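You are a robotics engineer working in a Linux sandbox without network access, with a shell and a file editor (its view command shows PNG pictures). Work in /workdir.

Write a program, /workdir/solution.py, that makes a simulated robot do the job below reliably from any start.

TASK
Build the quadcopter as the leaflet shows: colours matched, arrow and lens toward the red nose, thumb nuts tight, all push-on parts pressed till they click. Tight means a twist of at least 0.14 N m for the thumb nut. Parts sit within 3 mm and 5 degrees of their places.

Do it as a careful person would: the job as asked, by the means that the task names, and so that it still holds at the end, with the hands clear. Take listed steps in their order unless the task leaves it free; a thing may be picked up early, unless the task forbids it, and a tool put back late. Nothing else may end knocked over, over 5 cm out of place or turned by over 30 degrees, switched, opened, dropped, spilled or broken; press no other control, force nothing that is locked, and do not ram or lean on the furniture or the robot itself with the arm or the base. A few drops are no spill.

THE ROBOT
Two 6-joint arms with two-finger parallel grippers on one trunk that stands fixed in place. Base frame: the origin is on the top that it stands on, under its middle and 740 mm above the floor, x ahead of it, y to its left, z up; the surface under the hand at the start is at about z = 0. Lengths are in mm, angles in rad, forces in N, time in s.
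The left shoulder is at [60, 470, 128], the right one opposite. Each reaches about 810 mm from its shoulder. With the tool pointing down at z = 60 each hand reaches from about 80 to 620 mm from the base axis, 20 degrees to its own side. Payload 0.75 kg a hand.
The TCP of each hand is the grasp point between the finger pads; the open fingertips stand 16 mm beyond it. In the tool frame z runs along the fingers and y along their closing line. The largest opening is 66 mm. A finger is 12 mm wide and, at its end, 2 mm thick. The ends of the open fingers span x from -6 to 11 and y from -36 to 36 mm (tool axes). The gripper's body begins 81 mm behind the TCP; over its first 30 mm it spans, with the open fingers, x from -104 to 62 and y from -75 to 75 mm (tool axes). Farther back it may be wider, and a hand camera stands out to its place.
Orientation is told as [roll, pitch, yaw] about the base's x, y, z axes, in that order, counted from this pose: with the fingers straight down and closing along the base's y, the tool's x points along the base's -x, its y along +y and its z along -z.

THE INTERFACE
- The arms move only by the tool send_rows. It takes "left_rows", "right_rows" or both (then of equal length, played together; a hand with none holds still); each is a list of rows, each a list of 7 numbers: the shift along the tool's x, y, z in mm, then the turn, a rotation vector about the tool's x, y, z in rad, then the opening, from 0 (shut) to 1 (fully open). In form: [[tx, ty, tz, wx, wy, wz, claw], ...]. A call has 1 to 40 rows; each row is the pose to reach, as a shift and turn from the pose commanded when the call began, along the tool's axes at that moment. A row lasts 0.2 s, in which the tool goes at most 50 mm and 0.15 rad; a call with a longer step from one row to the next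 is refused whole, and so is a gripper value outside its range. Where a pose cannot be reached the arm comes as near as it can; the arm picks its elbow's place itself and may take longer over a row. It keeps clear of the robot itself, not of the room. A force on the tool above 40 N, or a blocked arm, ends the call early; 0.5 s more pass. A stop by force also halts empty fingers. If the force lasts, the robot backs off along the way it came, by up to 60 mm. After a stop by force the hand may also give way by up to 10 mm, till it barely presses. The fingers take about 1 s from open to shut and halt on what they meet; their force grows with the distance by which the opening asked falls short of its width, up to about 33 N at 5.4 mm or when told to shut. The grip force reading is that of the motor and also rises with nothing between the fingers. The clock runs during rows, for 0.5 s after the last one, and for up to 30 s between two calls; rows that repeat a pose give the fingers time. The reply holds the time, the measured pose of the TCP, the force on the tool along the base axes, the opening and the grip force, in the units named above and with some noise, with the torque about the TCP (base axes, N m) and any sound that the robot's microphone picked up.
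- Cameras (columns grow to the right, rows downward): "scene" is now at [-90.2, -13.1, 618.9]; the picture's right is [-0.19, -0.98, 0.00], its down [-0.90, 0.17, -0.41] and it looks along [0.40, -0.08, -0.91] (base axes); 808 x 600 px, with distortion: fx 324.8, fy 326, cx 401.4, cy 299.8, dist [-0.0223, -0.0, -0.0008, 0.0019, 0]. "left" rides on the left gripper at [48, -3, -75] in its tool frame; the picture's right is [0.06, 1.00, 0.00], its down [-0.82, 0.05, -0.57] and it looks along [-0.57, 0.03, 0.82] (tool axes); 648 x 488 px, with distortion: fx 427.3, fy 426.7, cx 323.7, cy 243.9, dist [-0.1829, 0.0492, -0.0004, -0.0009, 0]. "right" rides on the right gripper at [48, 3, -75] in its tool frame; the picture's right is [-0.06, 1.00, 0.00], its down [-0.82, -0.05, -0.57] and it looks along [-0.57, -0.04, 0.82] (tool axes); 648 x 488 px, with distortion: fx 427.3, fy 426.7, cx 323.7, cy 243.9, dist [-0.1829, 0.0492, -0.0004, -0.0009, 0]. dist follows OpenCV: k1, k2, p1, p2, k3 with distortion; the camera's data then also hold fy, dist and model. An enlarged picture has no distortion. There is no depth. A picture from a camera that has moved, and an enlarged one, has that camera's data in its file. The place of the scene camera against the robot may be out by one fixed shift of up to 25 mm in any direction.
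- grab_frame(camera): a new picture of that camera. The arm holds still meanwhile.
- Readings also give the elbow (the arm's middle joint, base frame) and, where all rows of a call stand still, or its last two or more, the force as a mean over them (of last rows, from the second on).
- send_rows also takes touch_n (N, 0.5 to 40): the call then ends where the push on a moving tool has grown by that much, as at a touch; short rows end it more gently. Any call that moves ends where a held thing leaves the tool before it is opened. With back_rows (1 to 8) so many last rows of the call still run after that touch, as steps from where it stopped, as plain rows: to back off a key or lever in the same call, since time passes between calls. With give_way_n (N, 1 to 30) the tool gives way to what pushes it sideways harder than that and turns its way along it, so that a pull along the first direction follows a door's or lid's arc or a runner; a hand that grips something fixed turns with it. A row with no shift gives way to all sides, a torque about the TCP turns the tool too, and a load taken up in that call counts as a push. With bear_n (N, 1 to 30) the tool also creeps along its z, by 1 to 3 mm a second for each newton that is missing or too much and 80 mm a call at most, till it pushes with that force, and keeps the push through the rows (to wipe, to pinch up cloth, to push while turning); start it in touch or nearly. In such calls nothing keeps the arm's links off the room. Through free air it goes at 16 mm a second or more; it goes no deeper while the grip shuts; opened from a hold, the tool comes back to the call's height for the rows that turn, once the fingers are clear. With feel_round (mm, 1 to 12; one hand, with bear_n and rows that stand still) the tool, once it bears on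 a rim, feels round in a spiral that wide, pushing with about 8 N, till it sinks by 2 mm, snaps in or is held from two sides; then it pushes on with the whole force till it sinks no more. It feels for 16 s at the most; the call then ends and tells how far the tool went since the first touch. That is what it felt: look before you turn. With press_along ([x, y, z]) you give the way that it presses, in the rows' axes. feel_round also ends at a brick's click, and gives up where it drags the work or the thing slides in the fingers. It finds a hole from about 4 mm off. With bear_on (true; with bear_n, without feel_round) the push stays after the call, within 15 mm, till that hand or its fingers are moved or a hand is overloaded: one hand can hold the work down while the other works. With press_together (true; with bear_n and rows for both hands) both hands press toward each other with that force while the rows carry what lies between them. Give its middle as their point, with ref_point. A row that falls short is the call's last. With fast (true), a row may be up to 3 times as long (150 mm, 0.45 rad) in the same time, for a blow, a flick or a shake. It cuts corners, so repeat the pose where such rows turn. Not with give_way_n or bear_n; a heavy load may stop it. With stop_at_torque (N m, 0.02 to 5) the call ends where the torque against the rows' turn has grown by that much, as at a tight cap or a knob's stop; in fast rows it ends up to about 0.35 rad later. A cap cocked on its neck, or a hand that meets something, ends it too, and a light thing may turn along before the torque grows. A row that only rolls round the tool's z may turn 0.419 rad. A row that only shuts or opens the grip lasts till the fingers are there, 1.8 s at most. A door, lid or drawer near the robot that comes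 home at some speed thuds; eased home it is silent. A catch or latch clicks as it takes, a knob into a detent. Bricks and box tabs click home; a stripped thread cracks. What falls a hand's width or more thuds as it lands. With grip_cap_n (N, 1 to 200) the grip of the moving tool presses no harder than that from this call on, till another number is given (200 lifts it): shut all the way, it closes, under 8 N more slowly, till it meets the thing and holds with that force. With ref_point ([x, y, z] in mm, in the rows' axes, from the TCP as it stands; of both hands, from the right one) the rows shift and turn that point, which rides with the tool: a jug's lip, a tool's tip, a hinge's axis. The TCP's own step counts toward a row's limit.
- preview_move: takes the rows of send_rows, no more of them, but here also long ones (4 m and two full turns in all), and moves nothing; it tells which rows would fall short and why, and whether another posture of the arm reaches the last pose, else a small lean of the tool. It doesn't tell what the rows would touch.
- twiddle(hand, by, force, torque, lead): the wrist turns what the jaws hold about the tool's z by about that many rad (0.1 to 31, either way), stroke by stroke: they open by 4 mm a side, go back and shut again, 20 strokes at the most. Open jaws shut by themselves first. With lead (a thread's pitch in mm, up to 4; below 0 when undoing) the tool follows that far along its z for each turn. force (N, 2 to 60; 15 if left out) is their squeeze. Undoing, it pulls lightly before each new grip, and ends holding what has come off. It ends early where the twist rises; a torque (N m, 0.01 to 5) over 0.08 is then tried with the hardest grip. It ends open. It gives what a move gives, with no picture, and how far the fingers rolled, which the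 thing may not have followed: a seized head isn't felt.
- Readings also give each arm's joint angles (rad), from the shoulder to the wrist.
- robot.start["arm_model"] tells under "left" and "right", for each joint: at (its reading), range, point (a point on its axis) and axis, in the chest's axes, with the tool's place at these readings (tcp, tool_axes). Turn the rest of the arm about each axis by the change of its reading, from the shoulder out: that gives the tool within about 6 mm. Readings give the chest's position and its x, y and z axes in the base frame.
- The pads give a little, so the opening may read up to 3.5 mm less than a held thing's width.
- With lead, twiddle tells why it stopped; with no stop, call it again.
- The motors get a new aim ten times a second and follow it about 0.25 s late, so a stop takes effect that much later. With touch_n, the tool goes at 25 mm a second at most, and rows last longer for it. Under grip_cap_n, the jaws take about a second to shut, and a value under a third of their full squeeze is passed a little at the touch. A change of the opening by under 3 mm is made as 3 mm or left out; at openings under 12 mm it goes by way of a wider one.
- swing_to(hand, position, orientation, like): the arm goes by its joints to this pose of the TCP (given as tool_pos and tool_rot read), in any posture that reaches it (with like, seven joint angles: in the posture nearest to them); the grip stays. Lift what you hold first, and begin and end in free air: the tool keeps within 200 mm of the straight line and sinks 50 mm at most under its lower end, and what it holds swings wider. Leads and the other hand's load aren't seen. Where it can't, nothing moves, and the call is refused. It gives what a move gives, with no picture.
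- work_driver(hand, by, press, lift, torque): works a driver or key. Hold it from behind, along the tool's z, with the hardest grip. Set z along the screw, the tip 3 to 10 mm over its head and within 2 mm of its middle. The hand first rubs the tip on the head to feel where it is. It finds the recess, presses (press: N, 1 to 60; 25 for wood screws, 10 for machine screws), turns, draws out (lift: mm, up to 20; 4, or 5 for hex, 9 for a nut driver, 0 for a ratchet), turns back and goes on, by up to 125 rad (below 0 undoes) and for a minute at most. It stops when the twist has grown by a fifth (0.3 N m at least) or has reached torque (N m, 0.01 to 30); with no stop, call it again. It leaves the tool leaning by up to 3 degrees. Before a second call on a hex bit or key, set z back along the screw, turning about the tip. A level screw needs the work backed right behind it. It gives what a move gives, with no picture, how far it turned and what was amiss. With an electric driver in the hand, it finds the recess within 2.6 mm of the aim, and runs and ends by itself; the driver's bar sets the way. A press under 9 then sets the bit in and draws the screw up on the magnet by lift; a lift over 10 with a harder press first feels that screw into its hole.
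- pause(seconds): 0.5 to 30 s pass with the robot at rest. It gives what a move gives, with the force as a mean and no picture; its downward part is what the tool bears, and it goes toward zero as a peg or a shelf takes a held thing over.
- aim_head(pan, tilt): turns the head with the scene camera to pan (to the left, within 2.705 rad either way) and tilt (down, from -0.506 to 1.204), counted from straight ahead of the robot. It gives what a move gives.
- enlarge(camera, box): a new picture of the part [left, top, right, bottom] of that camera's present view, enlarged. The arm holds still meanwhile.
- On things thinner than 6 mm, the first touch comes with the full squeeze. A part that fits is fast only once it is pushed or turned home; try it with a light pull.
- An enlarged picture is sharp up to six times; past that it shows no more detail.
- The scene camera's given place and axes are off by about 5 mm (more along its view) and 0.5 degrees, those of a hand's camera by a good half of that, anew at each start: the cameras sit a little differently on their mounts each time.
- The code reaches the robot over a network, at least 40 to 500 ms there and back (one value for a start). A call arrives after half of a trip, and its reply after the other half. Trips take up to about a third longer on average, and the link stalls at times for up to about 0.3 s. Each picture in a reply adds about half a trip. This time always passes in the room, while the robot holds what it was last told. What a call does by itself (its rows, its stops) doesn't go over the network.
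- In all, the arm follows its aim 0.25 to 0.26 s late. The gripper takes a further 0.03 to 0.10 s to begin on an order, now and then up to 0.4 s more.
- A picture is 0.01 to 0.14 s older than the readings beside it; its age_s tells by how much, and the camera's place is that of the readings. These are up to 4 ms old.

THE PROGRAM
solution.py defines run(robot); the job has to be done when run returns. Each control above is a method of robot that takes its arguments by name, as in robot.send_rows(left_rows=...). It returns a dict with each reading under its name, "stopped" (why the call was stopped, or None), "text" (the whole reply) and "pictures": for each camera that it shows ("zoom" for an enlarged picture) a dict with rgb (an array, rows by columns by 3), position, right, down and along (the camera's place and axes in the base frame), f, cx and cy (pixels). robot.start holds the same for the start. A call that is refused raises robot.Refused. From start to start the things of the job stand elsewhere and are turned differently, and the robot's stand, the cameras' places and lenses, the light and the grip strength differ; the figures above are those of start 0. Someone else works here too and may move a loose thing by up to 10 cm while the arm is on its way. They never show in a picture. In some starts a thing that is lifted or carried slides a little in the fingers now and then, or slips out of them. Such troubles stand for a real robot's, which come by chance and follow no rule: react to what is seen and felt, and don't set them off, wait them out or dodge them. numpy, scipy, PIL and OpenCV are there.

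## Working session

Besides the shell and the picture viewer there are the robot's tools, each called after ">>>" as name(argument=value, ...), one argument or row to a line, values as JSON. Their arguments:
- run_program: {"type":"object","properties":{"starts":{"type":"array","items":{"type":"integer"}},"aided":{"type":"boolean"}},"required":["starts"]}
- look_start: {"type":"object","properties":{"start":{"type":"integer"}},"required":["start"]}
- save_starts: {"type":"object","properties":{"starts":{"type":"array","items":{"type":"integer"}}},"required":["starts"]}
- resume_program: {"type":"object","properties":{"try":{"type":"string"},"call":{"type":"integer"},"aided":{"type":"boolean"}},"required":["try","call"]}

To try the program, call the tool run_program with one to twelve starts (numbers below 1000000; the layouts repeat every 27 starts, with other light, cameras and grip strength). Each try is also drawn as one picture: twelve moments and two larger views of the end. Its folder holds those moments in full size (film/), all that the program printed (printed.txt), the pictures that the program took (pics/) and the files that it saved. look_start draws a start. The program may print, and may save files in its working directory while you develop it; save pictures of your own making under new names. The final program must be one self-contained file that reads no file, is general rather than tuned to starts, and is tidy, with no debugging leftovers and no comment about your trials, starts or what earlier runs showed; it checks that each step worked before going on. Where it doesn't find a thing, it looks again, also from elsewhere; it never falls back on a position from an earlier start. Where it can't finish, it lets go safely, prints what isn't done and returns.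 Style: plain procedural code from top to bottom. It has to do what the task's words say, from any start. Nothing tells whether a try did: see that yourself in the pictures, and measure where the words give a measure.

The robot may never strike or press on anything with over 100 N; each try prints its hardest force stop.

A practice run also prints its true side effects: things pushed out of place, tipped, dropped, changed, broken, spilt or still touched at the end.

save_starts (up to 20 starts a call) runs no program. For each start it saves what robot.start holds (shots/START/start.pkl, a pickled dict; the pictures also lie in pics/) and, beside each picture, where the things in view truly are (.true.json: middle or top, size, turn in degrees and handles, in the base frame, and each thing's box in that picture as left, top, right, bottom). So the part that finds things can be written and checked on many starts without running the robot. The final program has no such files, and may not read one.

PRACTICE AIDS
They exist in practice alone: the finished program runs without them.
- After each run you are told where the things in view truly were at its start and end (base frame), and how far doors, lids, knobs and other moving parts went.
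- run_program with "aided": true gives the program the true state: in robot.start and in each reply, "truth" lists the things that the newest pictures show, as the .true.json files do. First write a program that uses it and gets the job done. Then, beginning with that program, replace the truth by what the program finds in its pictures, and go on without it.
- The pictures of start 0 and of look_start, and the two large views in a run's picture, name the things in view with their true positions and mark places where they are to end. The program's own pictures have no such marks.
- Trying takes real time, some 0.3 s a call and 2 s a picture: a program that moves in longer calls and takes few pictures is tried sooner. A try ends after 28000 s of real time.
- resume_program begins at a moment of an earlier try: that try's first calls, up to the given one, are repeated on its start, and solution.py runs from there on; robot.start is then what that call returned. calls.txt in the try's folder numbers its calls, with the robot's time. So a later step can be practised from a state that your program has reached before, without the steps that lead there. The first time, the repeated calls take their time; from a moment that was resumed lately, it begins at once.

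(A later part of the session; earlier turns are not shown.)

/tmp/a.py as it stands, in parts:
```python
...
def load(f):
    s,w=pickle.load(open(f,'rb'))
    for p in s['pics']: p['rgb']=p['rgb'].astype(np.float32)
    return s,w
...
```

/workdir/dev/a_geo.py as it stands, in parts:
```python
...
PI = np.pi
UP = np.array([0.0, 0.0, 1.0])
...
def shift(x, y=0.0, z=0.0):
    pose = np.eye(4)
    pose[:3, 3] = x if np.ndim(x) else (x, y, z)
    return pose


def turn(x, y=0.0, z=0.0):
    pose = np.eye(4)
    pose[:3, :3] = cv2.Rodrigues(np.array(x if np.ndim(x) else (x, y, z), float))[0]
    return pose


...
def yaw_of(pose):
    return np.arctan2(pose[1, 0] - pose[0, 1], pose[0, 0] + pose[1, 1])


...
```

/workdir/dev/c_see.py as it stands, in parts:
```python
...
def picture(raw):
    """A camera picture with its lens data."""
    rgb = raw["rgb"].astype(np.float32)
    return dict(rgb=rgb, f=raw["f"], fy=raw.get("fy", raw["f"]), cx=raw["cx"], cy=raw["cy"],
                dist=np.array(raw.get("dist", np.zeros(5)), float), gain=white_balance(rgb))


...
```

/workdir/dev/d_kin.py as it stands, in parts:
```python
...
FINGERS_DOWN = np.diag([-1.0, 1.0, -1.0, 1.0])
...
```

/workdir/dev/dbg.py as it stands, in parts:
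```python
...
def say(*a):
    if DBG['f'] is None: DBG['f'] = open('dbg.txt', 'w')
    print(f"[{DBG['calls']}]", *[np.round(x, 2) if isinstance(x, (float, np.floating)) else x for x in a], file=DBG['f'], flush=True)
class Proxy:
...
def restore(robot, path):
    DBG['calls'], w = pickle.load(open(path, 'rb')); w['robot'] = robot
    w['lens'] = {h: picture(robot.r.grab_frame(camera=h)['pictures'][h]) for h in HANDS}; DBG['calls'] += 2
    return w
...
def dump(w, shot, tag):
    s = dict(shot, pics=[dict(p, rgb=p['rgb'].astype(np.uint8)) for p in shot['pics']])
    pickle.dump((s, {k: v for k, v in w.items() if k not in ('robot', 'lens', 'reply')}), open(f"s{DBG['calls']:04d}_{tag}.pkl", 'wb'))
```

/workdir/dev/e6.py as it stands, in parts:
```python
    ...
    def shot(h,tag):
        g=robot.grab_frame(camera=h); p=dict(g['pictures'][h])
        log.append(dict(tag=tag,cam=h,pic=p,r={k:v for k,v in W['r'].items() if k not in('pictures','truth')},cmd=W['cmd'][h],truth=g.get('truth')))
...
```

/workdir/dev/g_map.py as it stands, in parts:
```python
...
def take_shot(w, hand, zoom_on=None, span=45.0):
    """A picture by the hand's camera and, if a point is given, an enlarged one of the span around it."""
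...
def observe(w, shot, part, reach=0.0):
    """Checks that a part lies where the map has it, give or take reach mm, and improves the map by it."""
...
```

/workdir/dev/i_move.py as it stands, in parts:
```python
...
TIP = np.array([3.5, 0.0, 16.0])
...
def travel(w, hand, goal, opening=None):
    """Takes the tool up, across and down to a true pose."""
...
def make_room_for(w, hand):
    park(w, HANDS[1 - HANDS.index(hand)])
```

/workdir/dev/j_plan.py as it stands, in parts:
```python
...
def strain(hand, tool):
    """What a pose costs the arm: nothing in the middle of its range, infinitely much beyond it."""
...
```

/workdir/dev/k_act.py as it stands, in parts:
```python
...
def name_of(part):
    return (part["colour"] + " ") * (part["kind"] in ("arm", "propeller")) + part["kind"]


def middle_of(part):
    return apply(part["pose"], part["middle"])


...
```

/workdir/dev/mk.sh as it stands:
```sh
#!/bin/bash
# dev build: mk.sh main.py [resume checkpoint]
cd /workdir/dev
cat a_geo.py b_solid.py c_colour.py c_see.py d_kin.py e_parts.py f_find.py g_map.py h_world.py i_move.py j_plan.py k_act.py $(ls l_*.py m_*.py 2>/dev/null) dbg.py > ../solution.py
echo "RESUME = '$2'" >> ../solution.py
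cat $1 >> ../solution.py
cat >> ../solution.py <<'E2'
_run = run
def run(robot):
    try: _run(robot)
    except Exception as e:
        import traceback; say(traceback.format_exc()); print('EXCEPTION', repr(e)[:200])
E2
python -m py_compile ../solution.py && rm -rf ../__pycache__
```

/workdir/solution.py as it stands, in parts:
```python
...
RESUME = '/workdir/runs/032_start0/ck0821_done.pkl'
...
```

View /workdir/runs/033_start0/film.png

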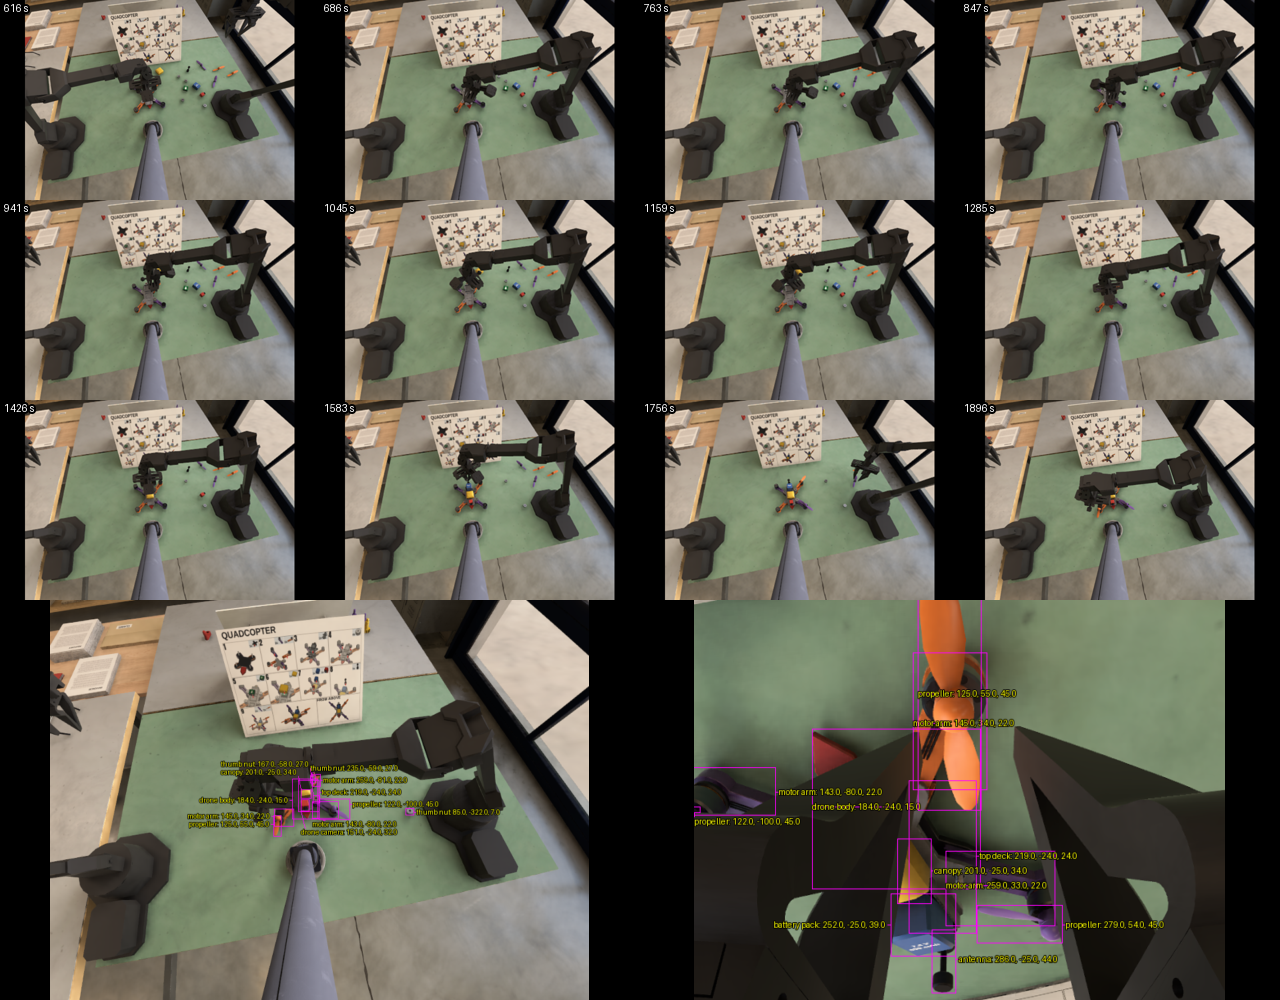

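```bash
cd /workdir/runs; ls 033_start0/pics | grep png | tr '\n' ' '; python - <<'E'
import cv2,numpy as np,glob,pickle
a=pickle.load(open('/workdir/runs/033_start0/s0942_seat.pkl','rb'))[0]['pics'][1]['rgb'][:,:,::-1]
b=pickle.load(open('/workdir/runs/033_start0/s0892_seat.pkl','rb'))[0]['pics'][1]['rgb'][:,:,::-1]
c=cv2.imread(sorted(glob.glob('/workdir/runs/032_start0/pics/*zoom.png'))[-7])
d=cv2.imread(sorted(glob.glob('/workdir/runs/033_start0/pics/*zoom.png'))[4])
cv2.imwrite('/tmp/m.png',np.vstack([np.hstack([cv2.resize(x,(972,732),interpolation=cv2.INTER_CUBIC) for x in r]) for r in ((a,b),(c,d))]))
E
```

```text
1003_right.png 1004_zoom.png 1007_right.png 1010_right.png 1011_zoom.png 1035_right.png 1036_zoom.png 1038_right.png 1039_zoom.png 1042_right.png 1043_zoom.png 1053_right.png 1054_zoom.png 1057_right.png 1060_right.png 1061_zoom.png 1085_right.png 1086_zoom.png 1088_right.png 1089_zoom.png 1092_right.png 1093_zoom.png 1101_right.png 1102_zoom.png 1106_right.png 1109_right.png 1110_zoom.png 1142_right.png 1143_zoom.png 1146_right.png 1147_zoom.png 1150_right.png 1151_zoom.png 1159_right.png 1160_zoom.png 1163_right.png 1166_right.png 1167_zoom.png 1193_right.png 1194_zoom.png 1197_right.png 1198_zoom.png 1201_right.png 1202_zoom.png 1210_right.png 1211_zoom.png 1214_right.png 1217_right.png 1218_zoom.png 1243_right.png 1244_zoom.png 1246_right.png 1247_zoom.png 1250_right.png 1251_zoom.png 1260_right.png 1261_zoom.png 1265_right.png 1268_right.png 1269_zoom.png 1295_right.png 1296_zoom.png 1299_right.png 1300_zoom.png 1303_right.png 1304_zoom.png 1313_right.png 1314_zoom.png 1318_right.png 1321_right.png 1322_zoom.png 1349_right.png 1350_zoom.png 888_zoom.png 889_left.png 890_right.png 893_right.png 894_zoom.png 897_right.png 898_zoom.png 904_right.png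 905_zoom.png 907_right.png 910_right.png 911_zoom.png 935_right.png 936_zoom.png 938_right.png 939_zoom.png 942_right.png 943_zoom.png 952_right.png 953_zoom.png 956_right.png 959_right.png 960_zoom.png 987_right.png 988_zoom.png 990_right.png 991_zoom.png 994_right.png 995_zoom.png 
```

View /tmp/m.png

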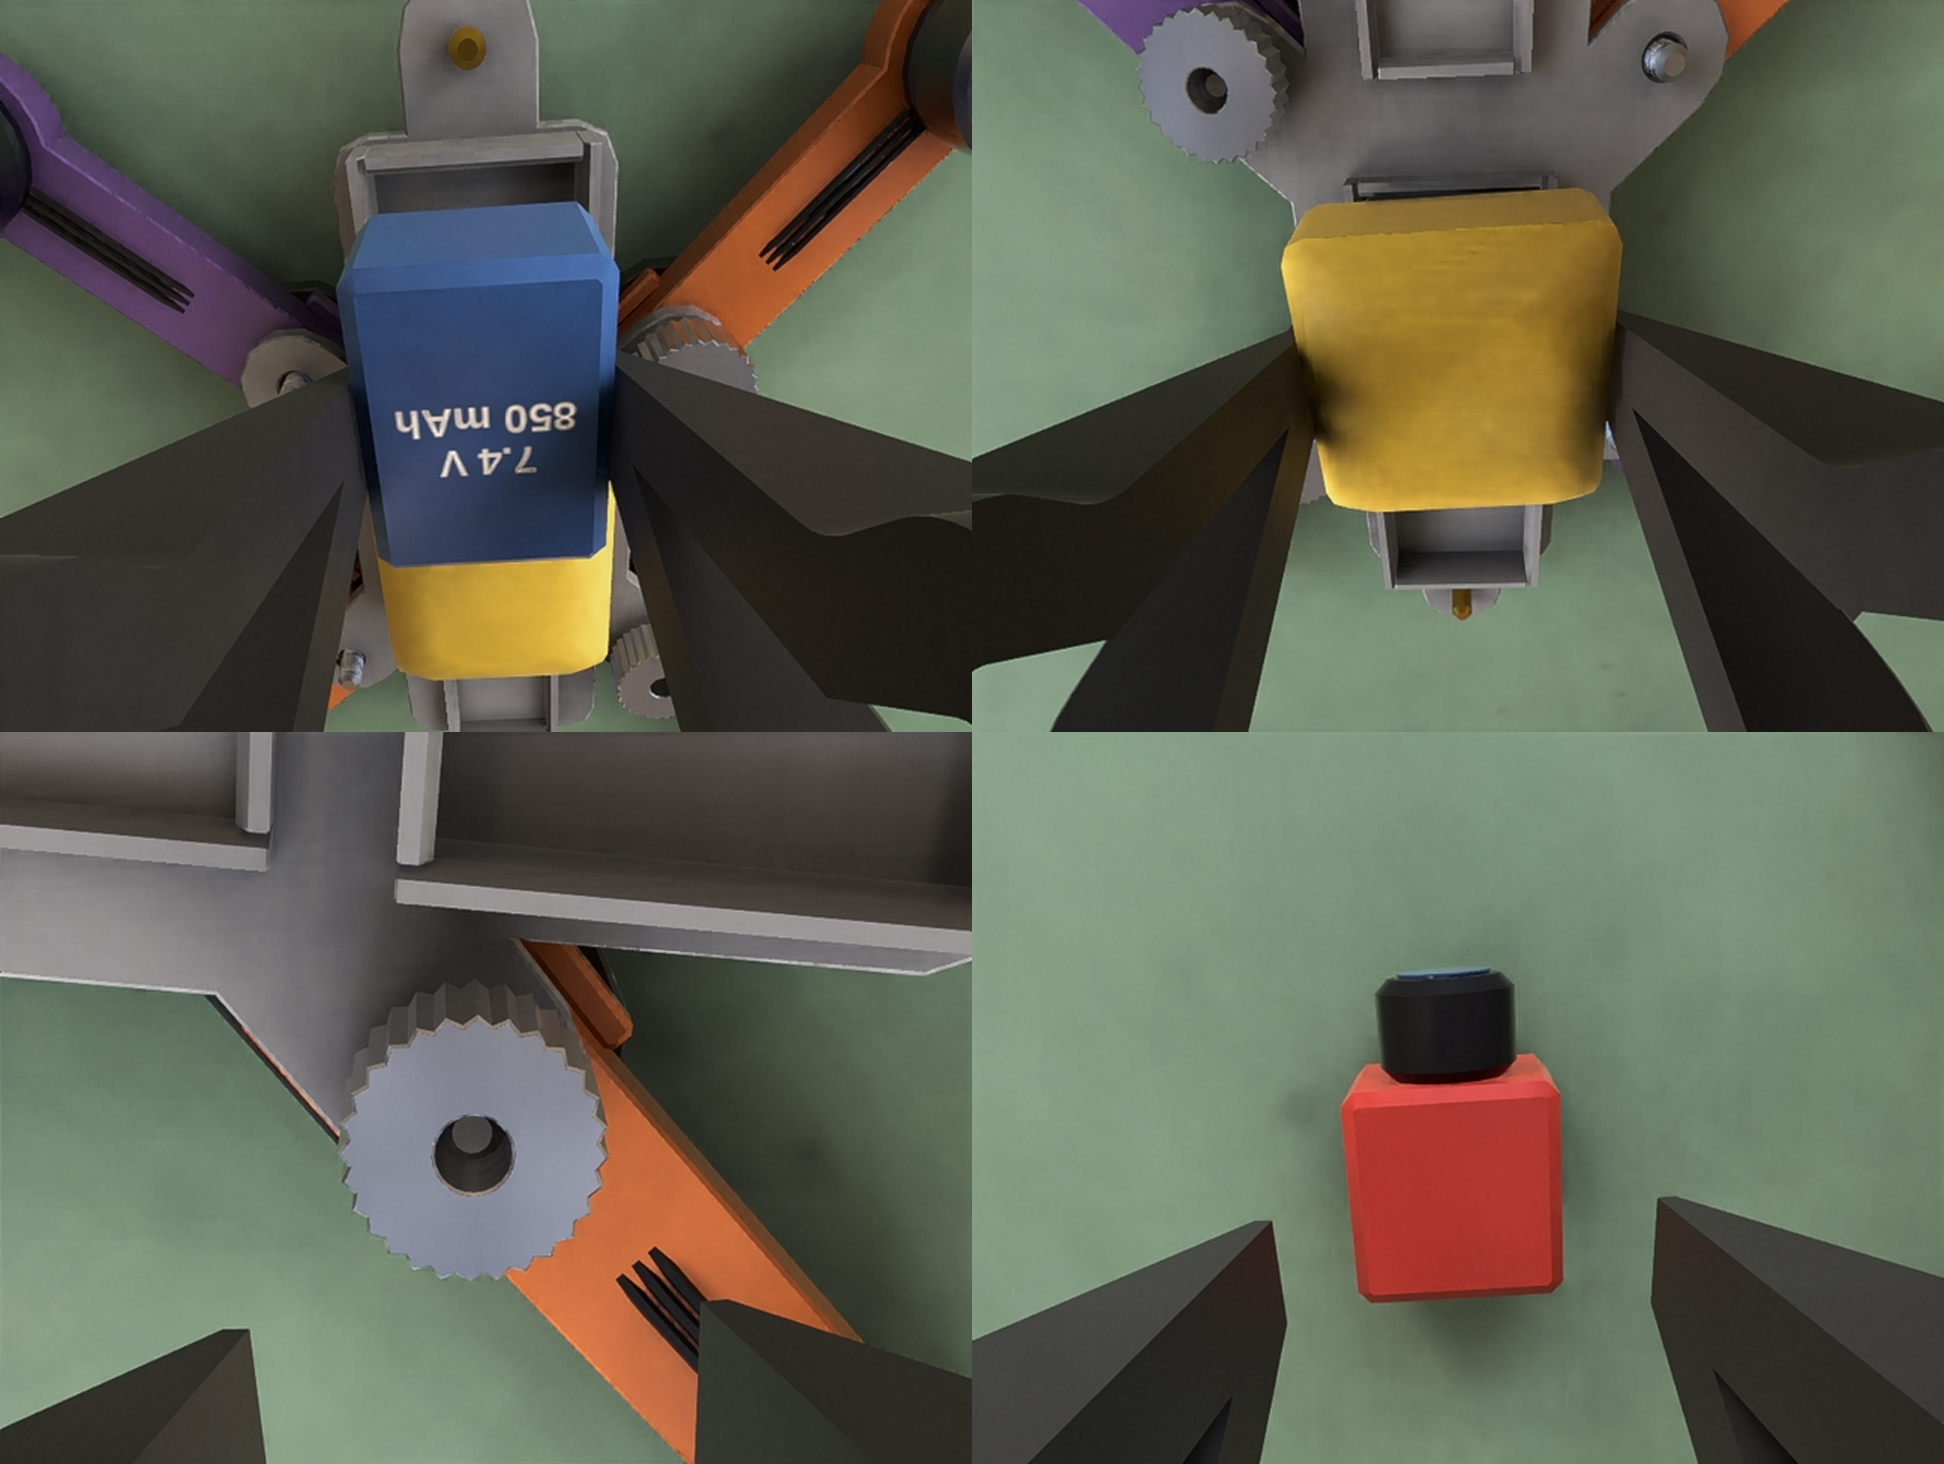

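```bash
cd /workdir/dev; cat cal1.py cal2.py cal3.py; cat mont.py; ls ../runs; df -h /workdir | tail -1
```

```text
from off import *
PK={p['kind']:p for p in PARTS}
def skew(v): return np.array([[0,-v[2],v[1]],[v[2],0,-v[0]],[-v[1],v[0],0]])
def lever(d): A=np.eye(6); A[:3,3:]=-skew(d); return A
def true_tools(f):
    out,TR=pickle.load(open(f,'rb')); res=[]
    for o in out:
        obs=[]
        for k,c,sc,q,n,T,I in o['D']:
            if sc*q<.33: continue
            m=apply(T,PK[k]['middle']); c=[t for t in TR if NAMES[t['name']]==k and norm(m[:2]-t['centre'][:2])<45]
            if len(c)!=1: continue
            yaw=np.radians(c[0]['yaw'])-PI/2*(k in('body','deck','controller','battery','camera'))
            yf=yaw_of(T@inv(PK[k]['rest'])) if k!='nut' else 0
            per=SYMMETRY.get(k,2*PI) if k!='antenna' else 2*PI
            if per==0: yaw=yaw_of(T)
            else:
                d=wrapped(yaw-yf,per)
                if abs(d)>.25: print('yaw?',f,k,o['tag'],round(sc,2),round(q,2),round(d,2)); continue
                yaw=yf+d
            P=shift(*c[0]['centre'][:2])@turn(0,0,yaw)@PK[k]['rest']
            los=apply(T,PK[k]['middle'])-o['camera'][:3,3]
            N=np.diag(np.square([.5,.5,.3,.01,.01,.008])); N[:3,:3]+=np.outer(los,los)*.008**2
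            if k=='antenna': N[3:,3:]+=np.outer(T[:3,2],T[:3,2])
            obs.append((k,T,P,np.linalg.solve(np.eye(6)+I@N,I)))
        tool=o['tool']; S=np.diag(1/np.square([30,30,30,.2,.2,.2])); H=S
        for it in range(8):
            H=S.copy(); b=S@gap(tool,o['tool']); rs=[]
            for k,T,P,W in obs:
                Tn=tool@inv(o['tool'])@T; r=gap(Tn,P); A=lever(Tn[:3,3]-tool[:3,3]); x=r@W@r; u=1 if it<3 else 1/(1+x/12)
                H+=u*A.T@W@A; b+=u*A.T@W@r; rs.append((k,r,x))
            tool=nudged(tool,np.linalg.solve(H,b))
        if len(obs)>=1: res.append(dict(h=o['cam'],tag=o['tag'],read=o['tool'],true=tool,H=H,cmd=o['cmd'],rs=rs))
    return res
if __name__=='__main__':
    A={f:true_tools(f) for f in sorted(glob.glob('../runs/*/det.pkl'))}
    pickle.dump(A,open('cal.pkl','wb'))
    for r in A['../runs/012_start1/det.pkl']:
        print(r['h'][0],r['tag'][0],len(r['rs']),gap(r['read'],r['true'])*[1,1,1,57,57,57],np.sqrt(np.diag(inv(r['H'])))*[1,1,1,57,57,57],np.round(np.median([x for _,_,x in r['rs']]),1))
    for k in PK:
        R=np.array([x for v in A.values() for r in v for kk,x,c in r['rs'] if kk==k and r['tag']=='low' and len(r['rs'])>2])
        if len(R): print(k,len(R),np.median(R,0)*[1,1,1,57,57,57],1.5*np.median(abs(R),0)*[1,1,1,57,57,57])
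from cal1 import *
A=pickle.load(open('cal.pkl','rb'))
def torques(h,q):
    F=links(h,q); ms=[(1,(F[1][:3,3]+F[2][:3,3])/2,.8),(2,(F[2][:3,3]+F[3][:3,3])/2,.7),(4,apply(F[4],(0,0,80)),.9)]
    return np.array([sum(m*9.81*np.cross(p-F[j][:3,3],-UP)@(F[j][:3,:3]@JOINT_AXES[j])/1000 for k,p,m in ms if k>=j or (j==3 and k==4)) for j in range(6)])
def basis(r,model):
    h=r['h']; q=joints_for(h,r['read']); J=jacobian(h,q); cols=[J]; sg=[.03]*6; t=torques(h,q)
    if 'base' in model: cols.append(lever(r['read'][:3,3]-SHOULDER[h])[:,:5]); sg+=[3,3,3,.01,.01]
    if 'sag' in model: cols.append(J[:,[1,2]]*t[[1,2]]); sg+=[.005,.005]
    if 'wsag' in model: cols.append(J[:,[3,4]]*t[[3,4]]); sg+=[.03,.03]
    if 'sign' in model: cols.append(J[:,[1,4]]*np.tanh(t[[1,4]]/.03)); sg+=[.01,.01]
    if 'gain' in model: cols.append(J*(q-[0,0,1.5,0,1.3,0])); sg+=[.01]*6
    if 'tool' in model: cols.append(np.kron(np.eye(2),r['read'][:3,:3])[:,:5]); sg+=[1,1,1,.005,.005]
    if 'ecc' in model: cols+=[J*np.sin(q),J*np.cos(q)]; sg+=[.01]*12
    if 'lag' in model: cols.append(J*(joints_for(h,r['cmd'])-q)); sg+=[.5]*6
    return np.hstack(cols),np.array(sg)
def solve(model,show=False):
    tot=0;ev=0;n=0;TH=[]
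    for f,R in A.items():
        for h in HANDS:
            rs=[r for r in R if r['h']==h and len(r['rs'])>=2]
            B=[basis(r,model) for r in rs]; S=np.diag(1/B[0][1]**2); H=S.copy(); b=0
            for r,(G,_) in zip(rs,B): H=H+G.T@r['H']@G; b=b+G.T@r['H']@gap(r['read'],r['true'])
            th=np.linalg.solve(H,b); TH.append(th)
            x=sum((e:=gap(r['read'],r['true'])-G@th)@r['H']@e for r,(G,_) in zip(rs,B))
            tot+=x; n+=6*len(rs); ev+=x+th@S@th+np.linalg.slogdet(H)[1]-np.linalg.slogdet(S)[1]
            if show: print(f[-18:-8],h[0],round(x/6/len(rs),1),th[:6]*57.3,th[6:]/B[0][1][6:])
    print(model,round(tot/n,2),round(ev))
if __name__=='__main__':
  for m in ('','base','sag','sag wsag','sign','gain','tool','ecc','lag','base sag','base sag wsag','base sag wsag tool','base sag wsag gain','base sag wsag ecc','base sag wsag sign','base sag wsag lag'): solve(m.split())
  solve('base sag wsag'.split(),True)
from cal1 import *
import cal1
A=pickle.load(open('cal.pkl','rb'))
def basis(r):
    h=r['h']; q=joints_for(h,r['read']); J=jacobian(h,q); t=weight_levers(h,q)
    return np.c_[J,J[:,1:5]*t[1:5],np.kron(np.eye(2),r['read'][:3,:3])[:,:5],lever(r['read'][:3,3]-SHOULDER[h])[:,:5]]
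mu=np.zeros(20); sg=np.array([.03]*6+[.005,.005,.02,.02]+[1,1,1,.005,.005]+[4,4,3,.01,.01])
D=[]
for f,R in A.items():
    for h in HANDS:
        H=0;b=0
        for r in R:
            if r['h']==h and len(r['rs'])>=2: G=basis(r); H=H+G.T@r['H']@G; b=b+G.T@r['H']@gap(r['read'],r['true'])
        D.append((H,b))
for it in range(60):
    S=np.diag(1/sg**2); C=[inv(H+S) for H,b in D]; T=np.array([c@(b+S@mu) for c,(H,b) in zip(C,D)])
    mu=T.mean(0); sg=np.sqrt(T.var(0)+np.mean([np.diag(c) for c in C],0))
np.set_printoptions(precision=4); print(mu);print(sg)
import cv2,numpy as np,pickle
def mont(ims,cols=3,w=540,out='/tmp/m.png',labels=None):
    h=int(w*ims[0].shape[0]/ims[0].shape[1])
    I=[cv2.resize(i,(w,h),interpolation=cv2.INTER_AREA) for i in ims]
    if labels:
        for i,l in zip(I,labels): cv2.putText(i,str(l),(4,16),0,.5,(0,0,0),3); cv2.putText(i,str(l),(4,16),0,.5,(255,255,255),1)
    while len(I)%cols: I.append(I[0]*0)
    cv2.imwrite(out,np.vstack([np.hstack(I[i:i+cols]) for i in range(0,len(I),cols)]))
def bgr(e): return np.ascontiguousarray(e['pic']['rgb'][:,:,::-1])
002_start1
004_start5
005_start5
006_start5
007_start5
008_start5
009_start5
010_start5
011_start5
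012_start0
012_start1
012_start2
012_start3
012_start4
012_start7
013_start0
014_start0
015_start0
016_start0
017_start0
017_start1
018_start0
019_start0
020_start0
020_start2
021_start0
021_start2
021_start3
021_start4
022_start0
022_start2
022_start3
023_start0
024_start0
025_start0
026_start0
027_start0
028_start0
029_start0
030_start0
031_start0
032_start0
033_start0
/dev/vda        252G  2.7G   79G   4% /
```

```bash
cd /workdir/dev
cat > x17b.py <<'E'
def more_zooms(w, shot, n):
    W, H = 648, 488
    for i in range(n):
        for j in range(n - 1):
            box = [int(W * .14 + i * W * .72 / n), int(j * H * .72 / n), int(W * .14 + (i + 1) * W * .72 / n), int((j + 1) * H * .72 / n)]
            shot['pics'].append(dict(picture(w['robot'].enlarge(camera=shot['hand'], box=box)['pictures']['zoom']), gain=shot['pics'][0]['gain']))
def run(robot):
    robot = Proxy(robot); w = restore(robot, RESUME); body = w['body']; h = 'right'
    make_room_for(w, h)
    for yaw, x, z, lean in ((0, 0, 70, 0), (PI, 0, 70, 0), (PI / 2, -40, 55, 0), (-PI / 2, -40, 55, 0), (PI / 2, 30, 55, 0), (-PI / 2, 30, 55, 0), (0, -70, 55, 0), (PI, 40, 55, 0), (2.2, 0, 95, .3), (-.8, 0, 95, -.3), (.9, -30, 75, -.3)):
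        goal = body['pose'] @ shift(x, 0, z) @ turn(0, 0, yaw) @ turn(0, lean, 0) @ FINGERS_DOWN @ shift(-TIP)
        if strain(h, goal) == np.inf: say('skip', yaw); continue
        travel(w, h, goal, 66); shot = take_shot(w, h); observe(w, shot, body); more_zooms(w, shot, 3); dump(w, shot, 'drone')
    seen = set()
    for k, part in enumerate(w['parts']):
        if part['place'] != 'table' or name_of(part) in seen: continue
        seen.add(name_of(part))
        for yaw, lean in ((0.1, 0), (1.7, .3), (3.3, -.4), (4.7, 0), (2.4, -.4), (5.5, .3)):
            goal = shift(middle_of(part) + 42 * UP) @ turn(0, 0, yaw + yaw_of(part['pose'])) @ turn(0, lean, 0) @ FINGERS_DOWN @ shift(-TIP) @ shift(12, 0, 0)
            if strain(h, goal) == np.inf: say('skip', name_of(part), yaw); continue
            travel(w, h, goal, 66); shot = take_shot(w, h, middle_of(part), part['radius'] + 6); observe(w, shot, part, 8); shot['part'] = k; dump(w, shot, part['kind'])
E
cat xlib.py x17b.py > x17.py; ./mk.sh x17.py /workdir/runs/025_start0/ck0432_done.pkl
```

```text
(no output)
```

>>> resume_program(
  try="025_start0",
  call=432,
)

```text
start 0: the program ran to its end; ended at 1174 s after 291 calls; force stops 0; side effects: none; picture: runs/034_start0/film.png
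truly, at the start (base frame, mm): drone body middle [252.0, -108.0, 15.0], turned -107.0 degrees; motor arm middle [131.0, 43.0, 19.0], turned 54.0 degrees; motor arm middle [169.0, 251.0, 19.0], turned 90.0 degrees; motor arm middle [221.0, 121.0, 19.0], turned 78.0 degrees; motor arm middle [259.0, 291.0, 19.0], turned 104.0 degrees; top deck middle [370.0, 213.0, 7.0], turned -177.0 degrees; flight controller middle [220.0, -245.0, 7.0], turned -118.0 degrees; canopy middle [383.0, -108.0, 12.0], turned -154.0 degrees; battery pack middle [219.0, -314.0, 13.0], turned -58.0 degrees; drone camera middle [157.0, -335.0, 11.0], turned 19.0 degrees; antenna middle [221.0, 6.0, 8.0], turned -30.0 degrees; propeller middle [274.0, -598.0, 9.0], turned 107.0 degrees; propeller middle [237.0, -451.0, 9.0], turned 145.0 degrees; propeller middle [331.0, -520.0, 9.0], turned -78.0 degrees; propeller middle [383.0, -410.0, 9.0], turned -158.0 degrees; thumb nut middle [315.0, -226.0, 7.0], turned 107.0 degrees
truly, at the end (base frame, mm): drone body middle [191.0, -3.0, 15.0], turned -89.0 degrees; motor arm middle [150.0, 54.0, 22.0], turned 136.0 degrees; motor arm middle [266.0, 56.0, 22.0], turned 45.0 degrees; motor arm middle [267.0, -59.0, 22.0], turned -44.0 degrees; motor arm middle [152.0, -60.0, 22.0], turned -135.0 degrees; top deck middle [226.0, -2.0, 24.0], turned -89.0 degrees; flight controller middle [220.0, -245.0, 7.0], turned -118.0 degrees; canopy middle [383.0, -108.0, 12.0], turned -154.0 degrees; battery pack middle [219.0, -314.0, 13.0], turned -58.0 degrees; drone camera middle [157.0, -335.0, 11.0], turned 19.0 degrees; antenna middle [353.0, -301.0, 23.0], turned 91.0 degrees; propeller middle [274.0, -598.0, 9.0], turned 107.0 degrees; propeller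 middle [237.0, -451.0, 9.0], turned 145.0 degrees; propeller middle [331.0, -520.0, 9.0], turned -78.0 degrees; propeller middle [383.0, -410.0, 9.0], turned -158.0 degrees; thumb nut middle [315.0, -226.0, 7.0], turned 107.0 degrees
```

```bash
cd /workdir/runs/034*; cut -c1-120 dbg.txt | awk '{print $1,$2,$3,$4,$5}' | tr '\n' ';'; ls *.pkl | wc -l
```

```text
[439] observe body 0.66 [-0.2;[448] observe body 0.59 [-0.79;[457] observe body 0.49 [;[466] observe body 0.45 [;[475] observe body 0.43 [-0.26;[484] observe body 0.51 [-0.17;[493] observe body 0.49 [;[502] observe body 0.47 [-0.55;[510] observe body 0.48 [;[519] observe body 0.46 [;[528] observe body 0.48 [;[537] observe body 0.64 [-0.44;[542] observe body 0.48 [-0.21;[546] observe body 0.49 [-0.47;[550] observe body 0.51 [-0.19;[554] observe body 0.35 [-0.74;[558] observe body 0.5 [;[562] observe nut 0.63 [;[566] observe nut 0.64 [-0.16;[570] observe nut 0.7 [;[575] observe nut 0.58 [-0.08;[579] observe nut 0.68 [-0.05;[583] observe nut 0.68 [;[587] observe controller 0.92 [-0.17;[592] observe controller 0.75 [;[595] observe controller 0.7 [;[598] observe controller 0.88 [-0.04;[602] observe controller 0.6 [;[606] observe controller 0.74 [-0.43;[609] observe canopy 0.93 [-0.22;[613] observe canopy 0.97 [-0.14;[613] skip canopy 3.3 ;[617] observe canopy 0.99 [-0.27;[622] observe canopy 0.92 [-0.42;[626] observe canopy 0.96 [-0.22;[629] observe battery 0.78 [;[632] observe battery 0.92 [;[632] skip battery 3.3 ;[636] observe battery 0.61 [0.1;[640] observe battery 0.88 [;[644] observe battery 0.78 [;[647] observe camera 0.75 [0.2;[650] observe camera 0.73 [;[650] skip camera 3.3 ;[654] observe camera 0.88 [;[654] skip camera 2.4 ;[654] skip camera 5.5 ;[659] observe antenna 0.72 [;[662] observe antenna 0.68 [-0.32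;[665] observe antenna 0.88 [-0.09;[668] observe antenna 0.79 [;[672] observe antenna 0.86 [-0.39;[676] observe antenna 0.69 [-0.04;[680] observe orange propeller 0.75;[685] observe orange propeller 0.71;[689] observe orange propeller 0.67;[693] observe orange propeller 0.61;[697] observe orange propeller 0.59;[701] observe orange propeller 0.72;[704] observe purple propeller 0.68;[707] observe purple propeller 0.69;[712] observe purple propeller 0.65;[715] observe purple propeller 0.55;[719] observe purple propeller 0.56;[723] observe purple propeller 0.62;60
```

```bash
cd /workdir/dev; python - <<'E'
import pickle,glob,cv2,numpy as np
from mont import mont
F=sorted(glob.glob('../runs/034*/s*_drone.pkl'))
ims=[]
for f in (F[2],F[6]):
    s=pickle.load(open(f,'rb'))[0]
    P=[p['rgb'][:,:,::-1] for p in s['pics'][1:]]
    ims.append(np.hstack([np.vstack(P[i:i+2]) for i in (0,2,4)]))
cv2.imwrite('/tmp/m.png',np.vstack(ims))
E
```

```text
(no output)
```

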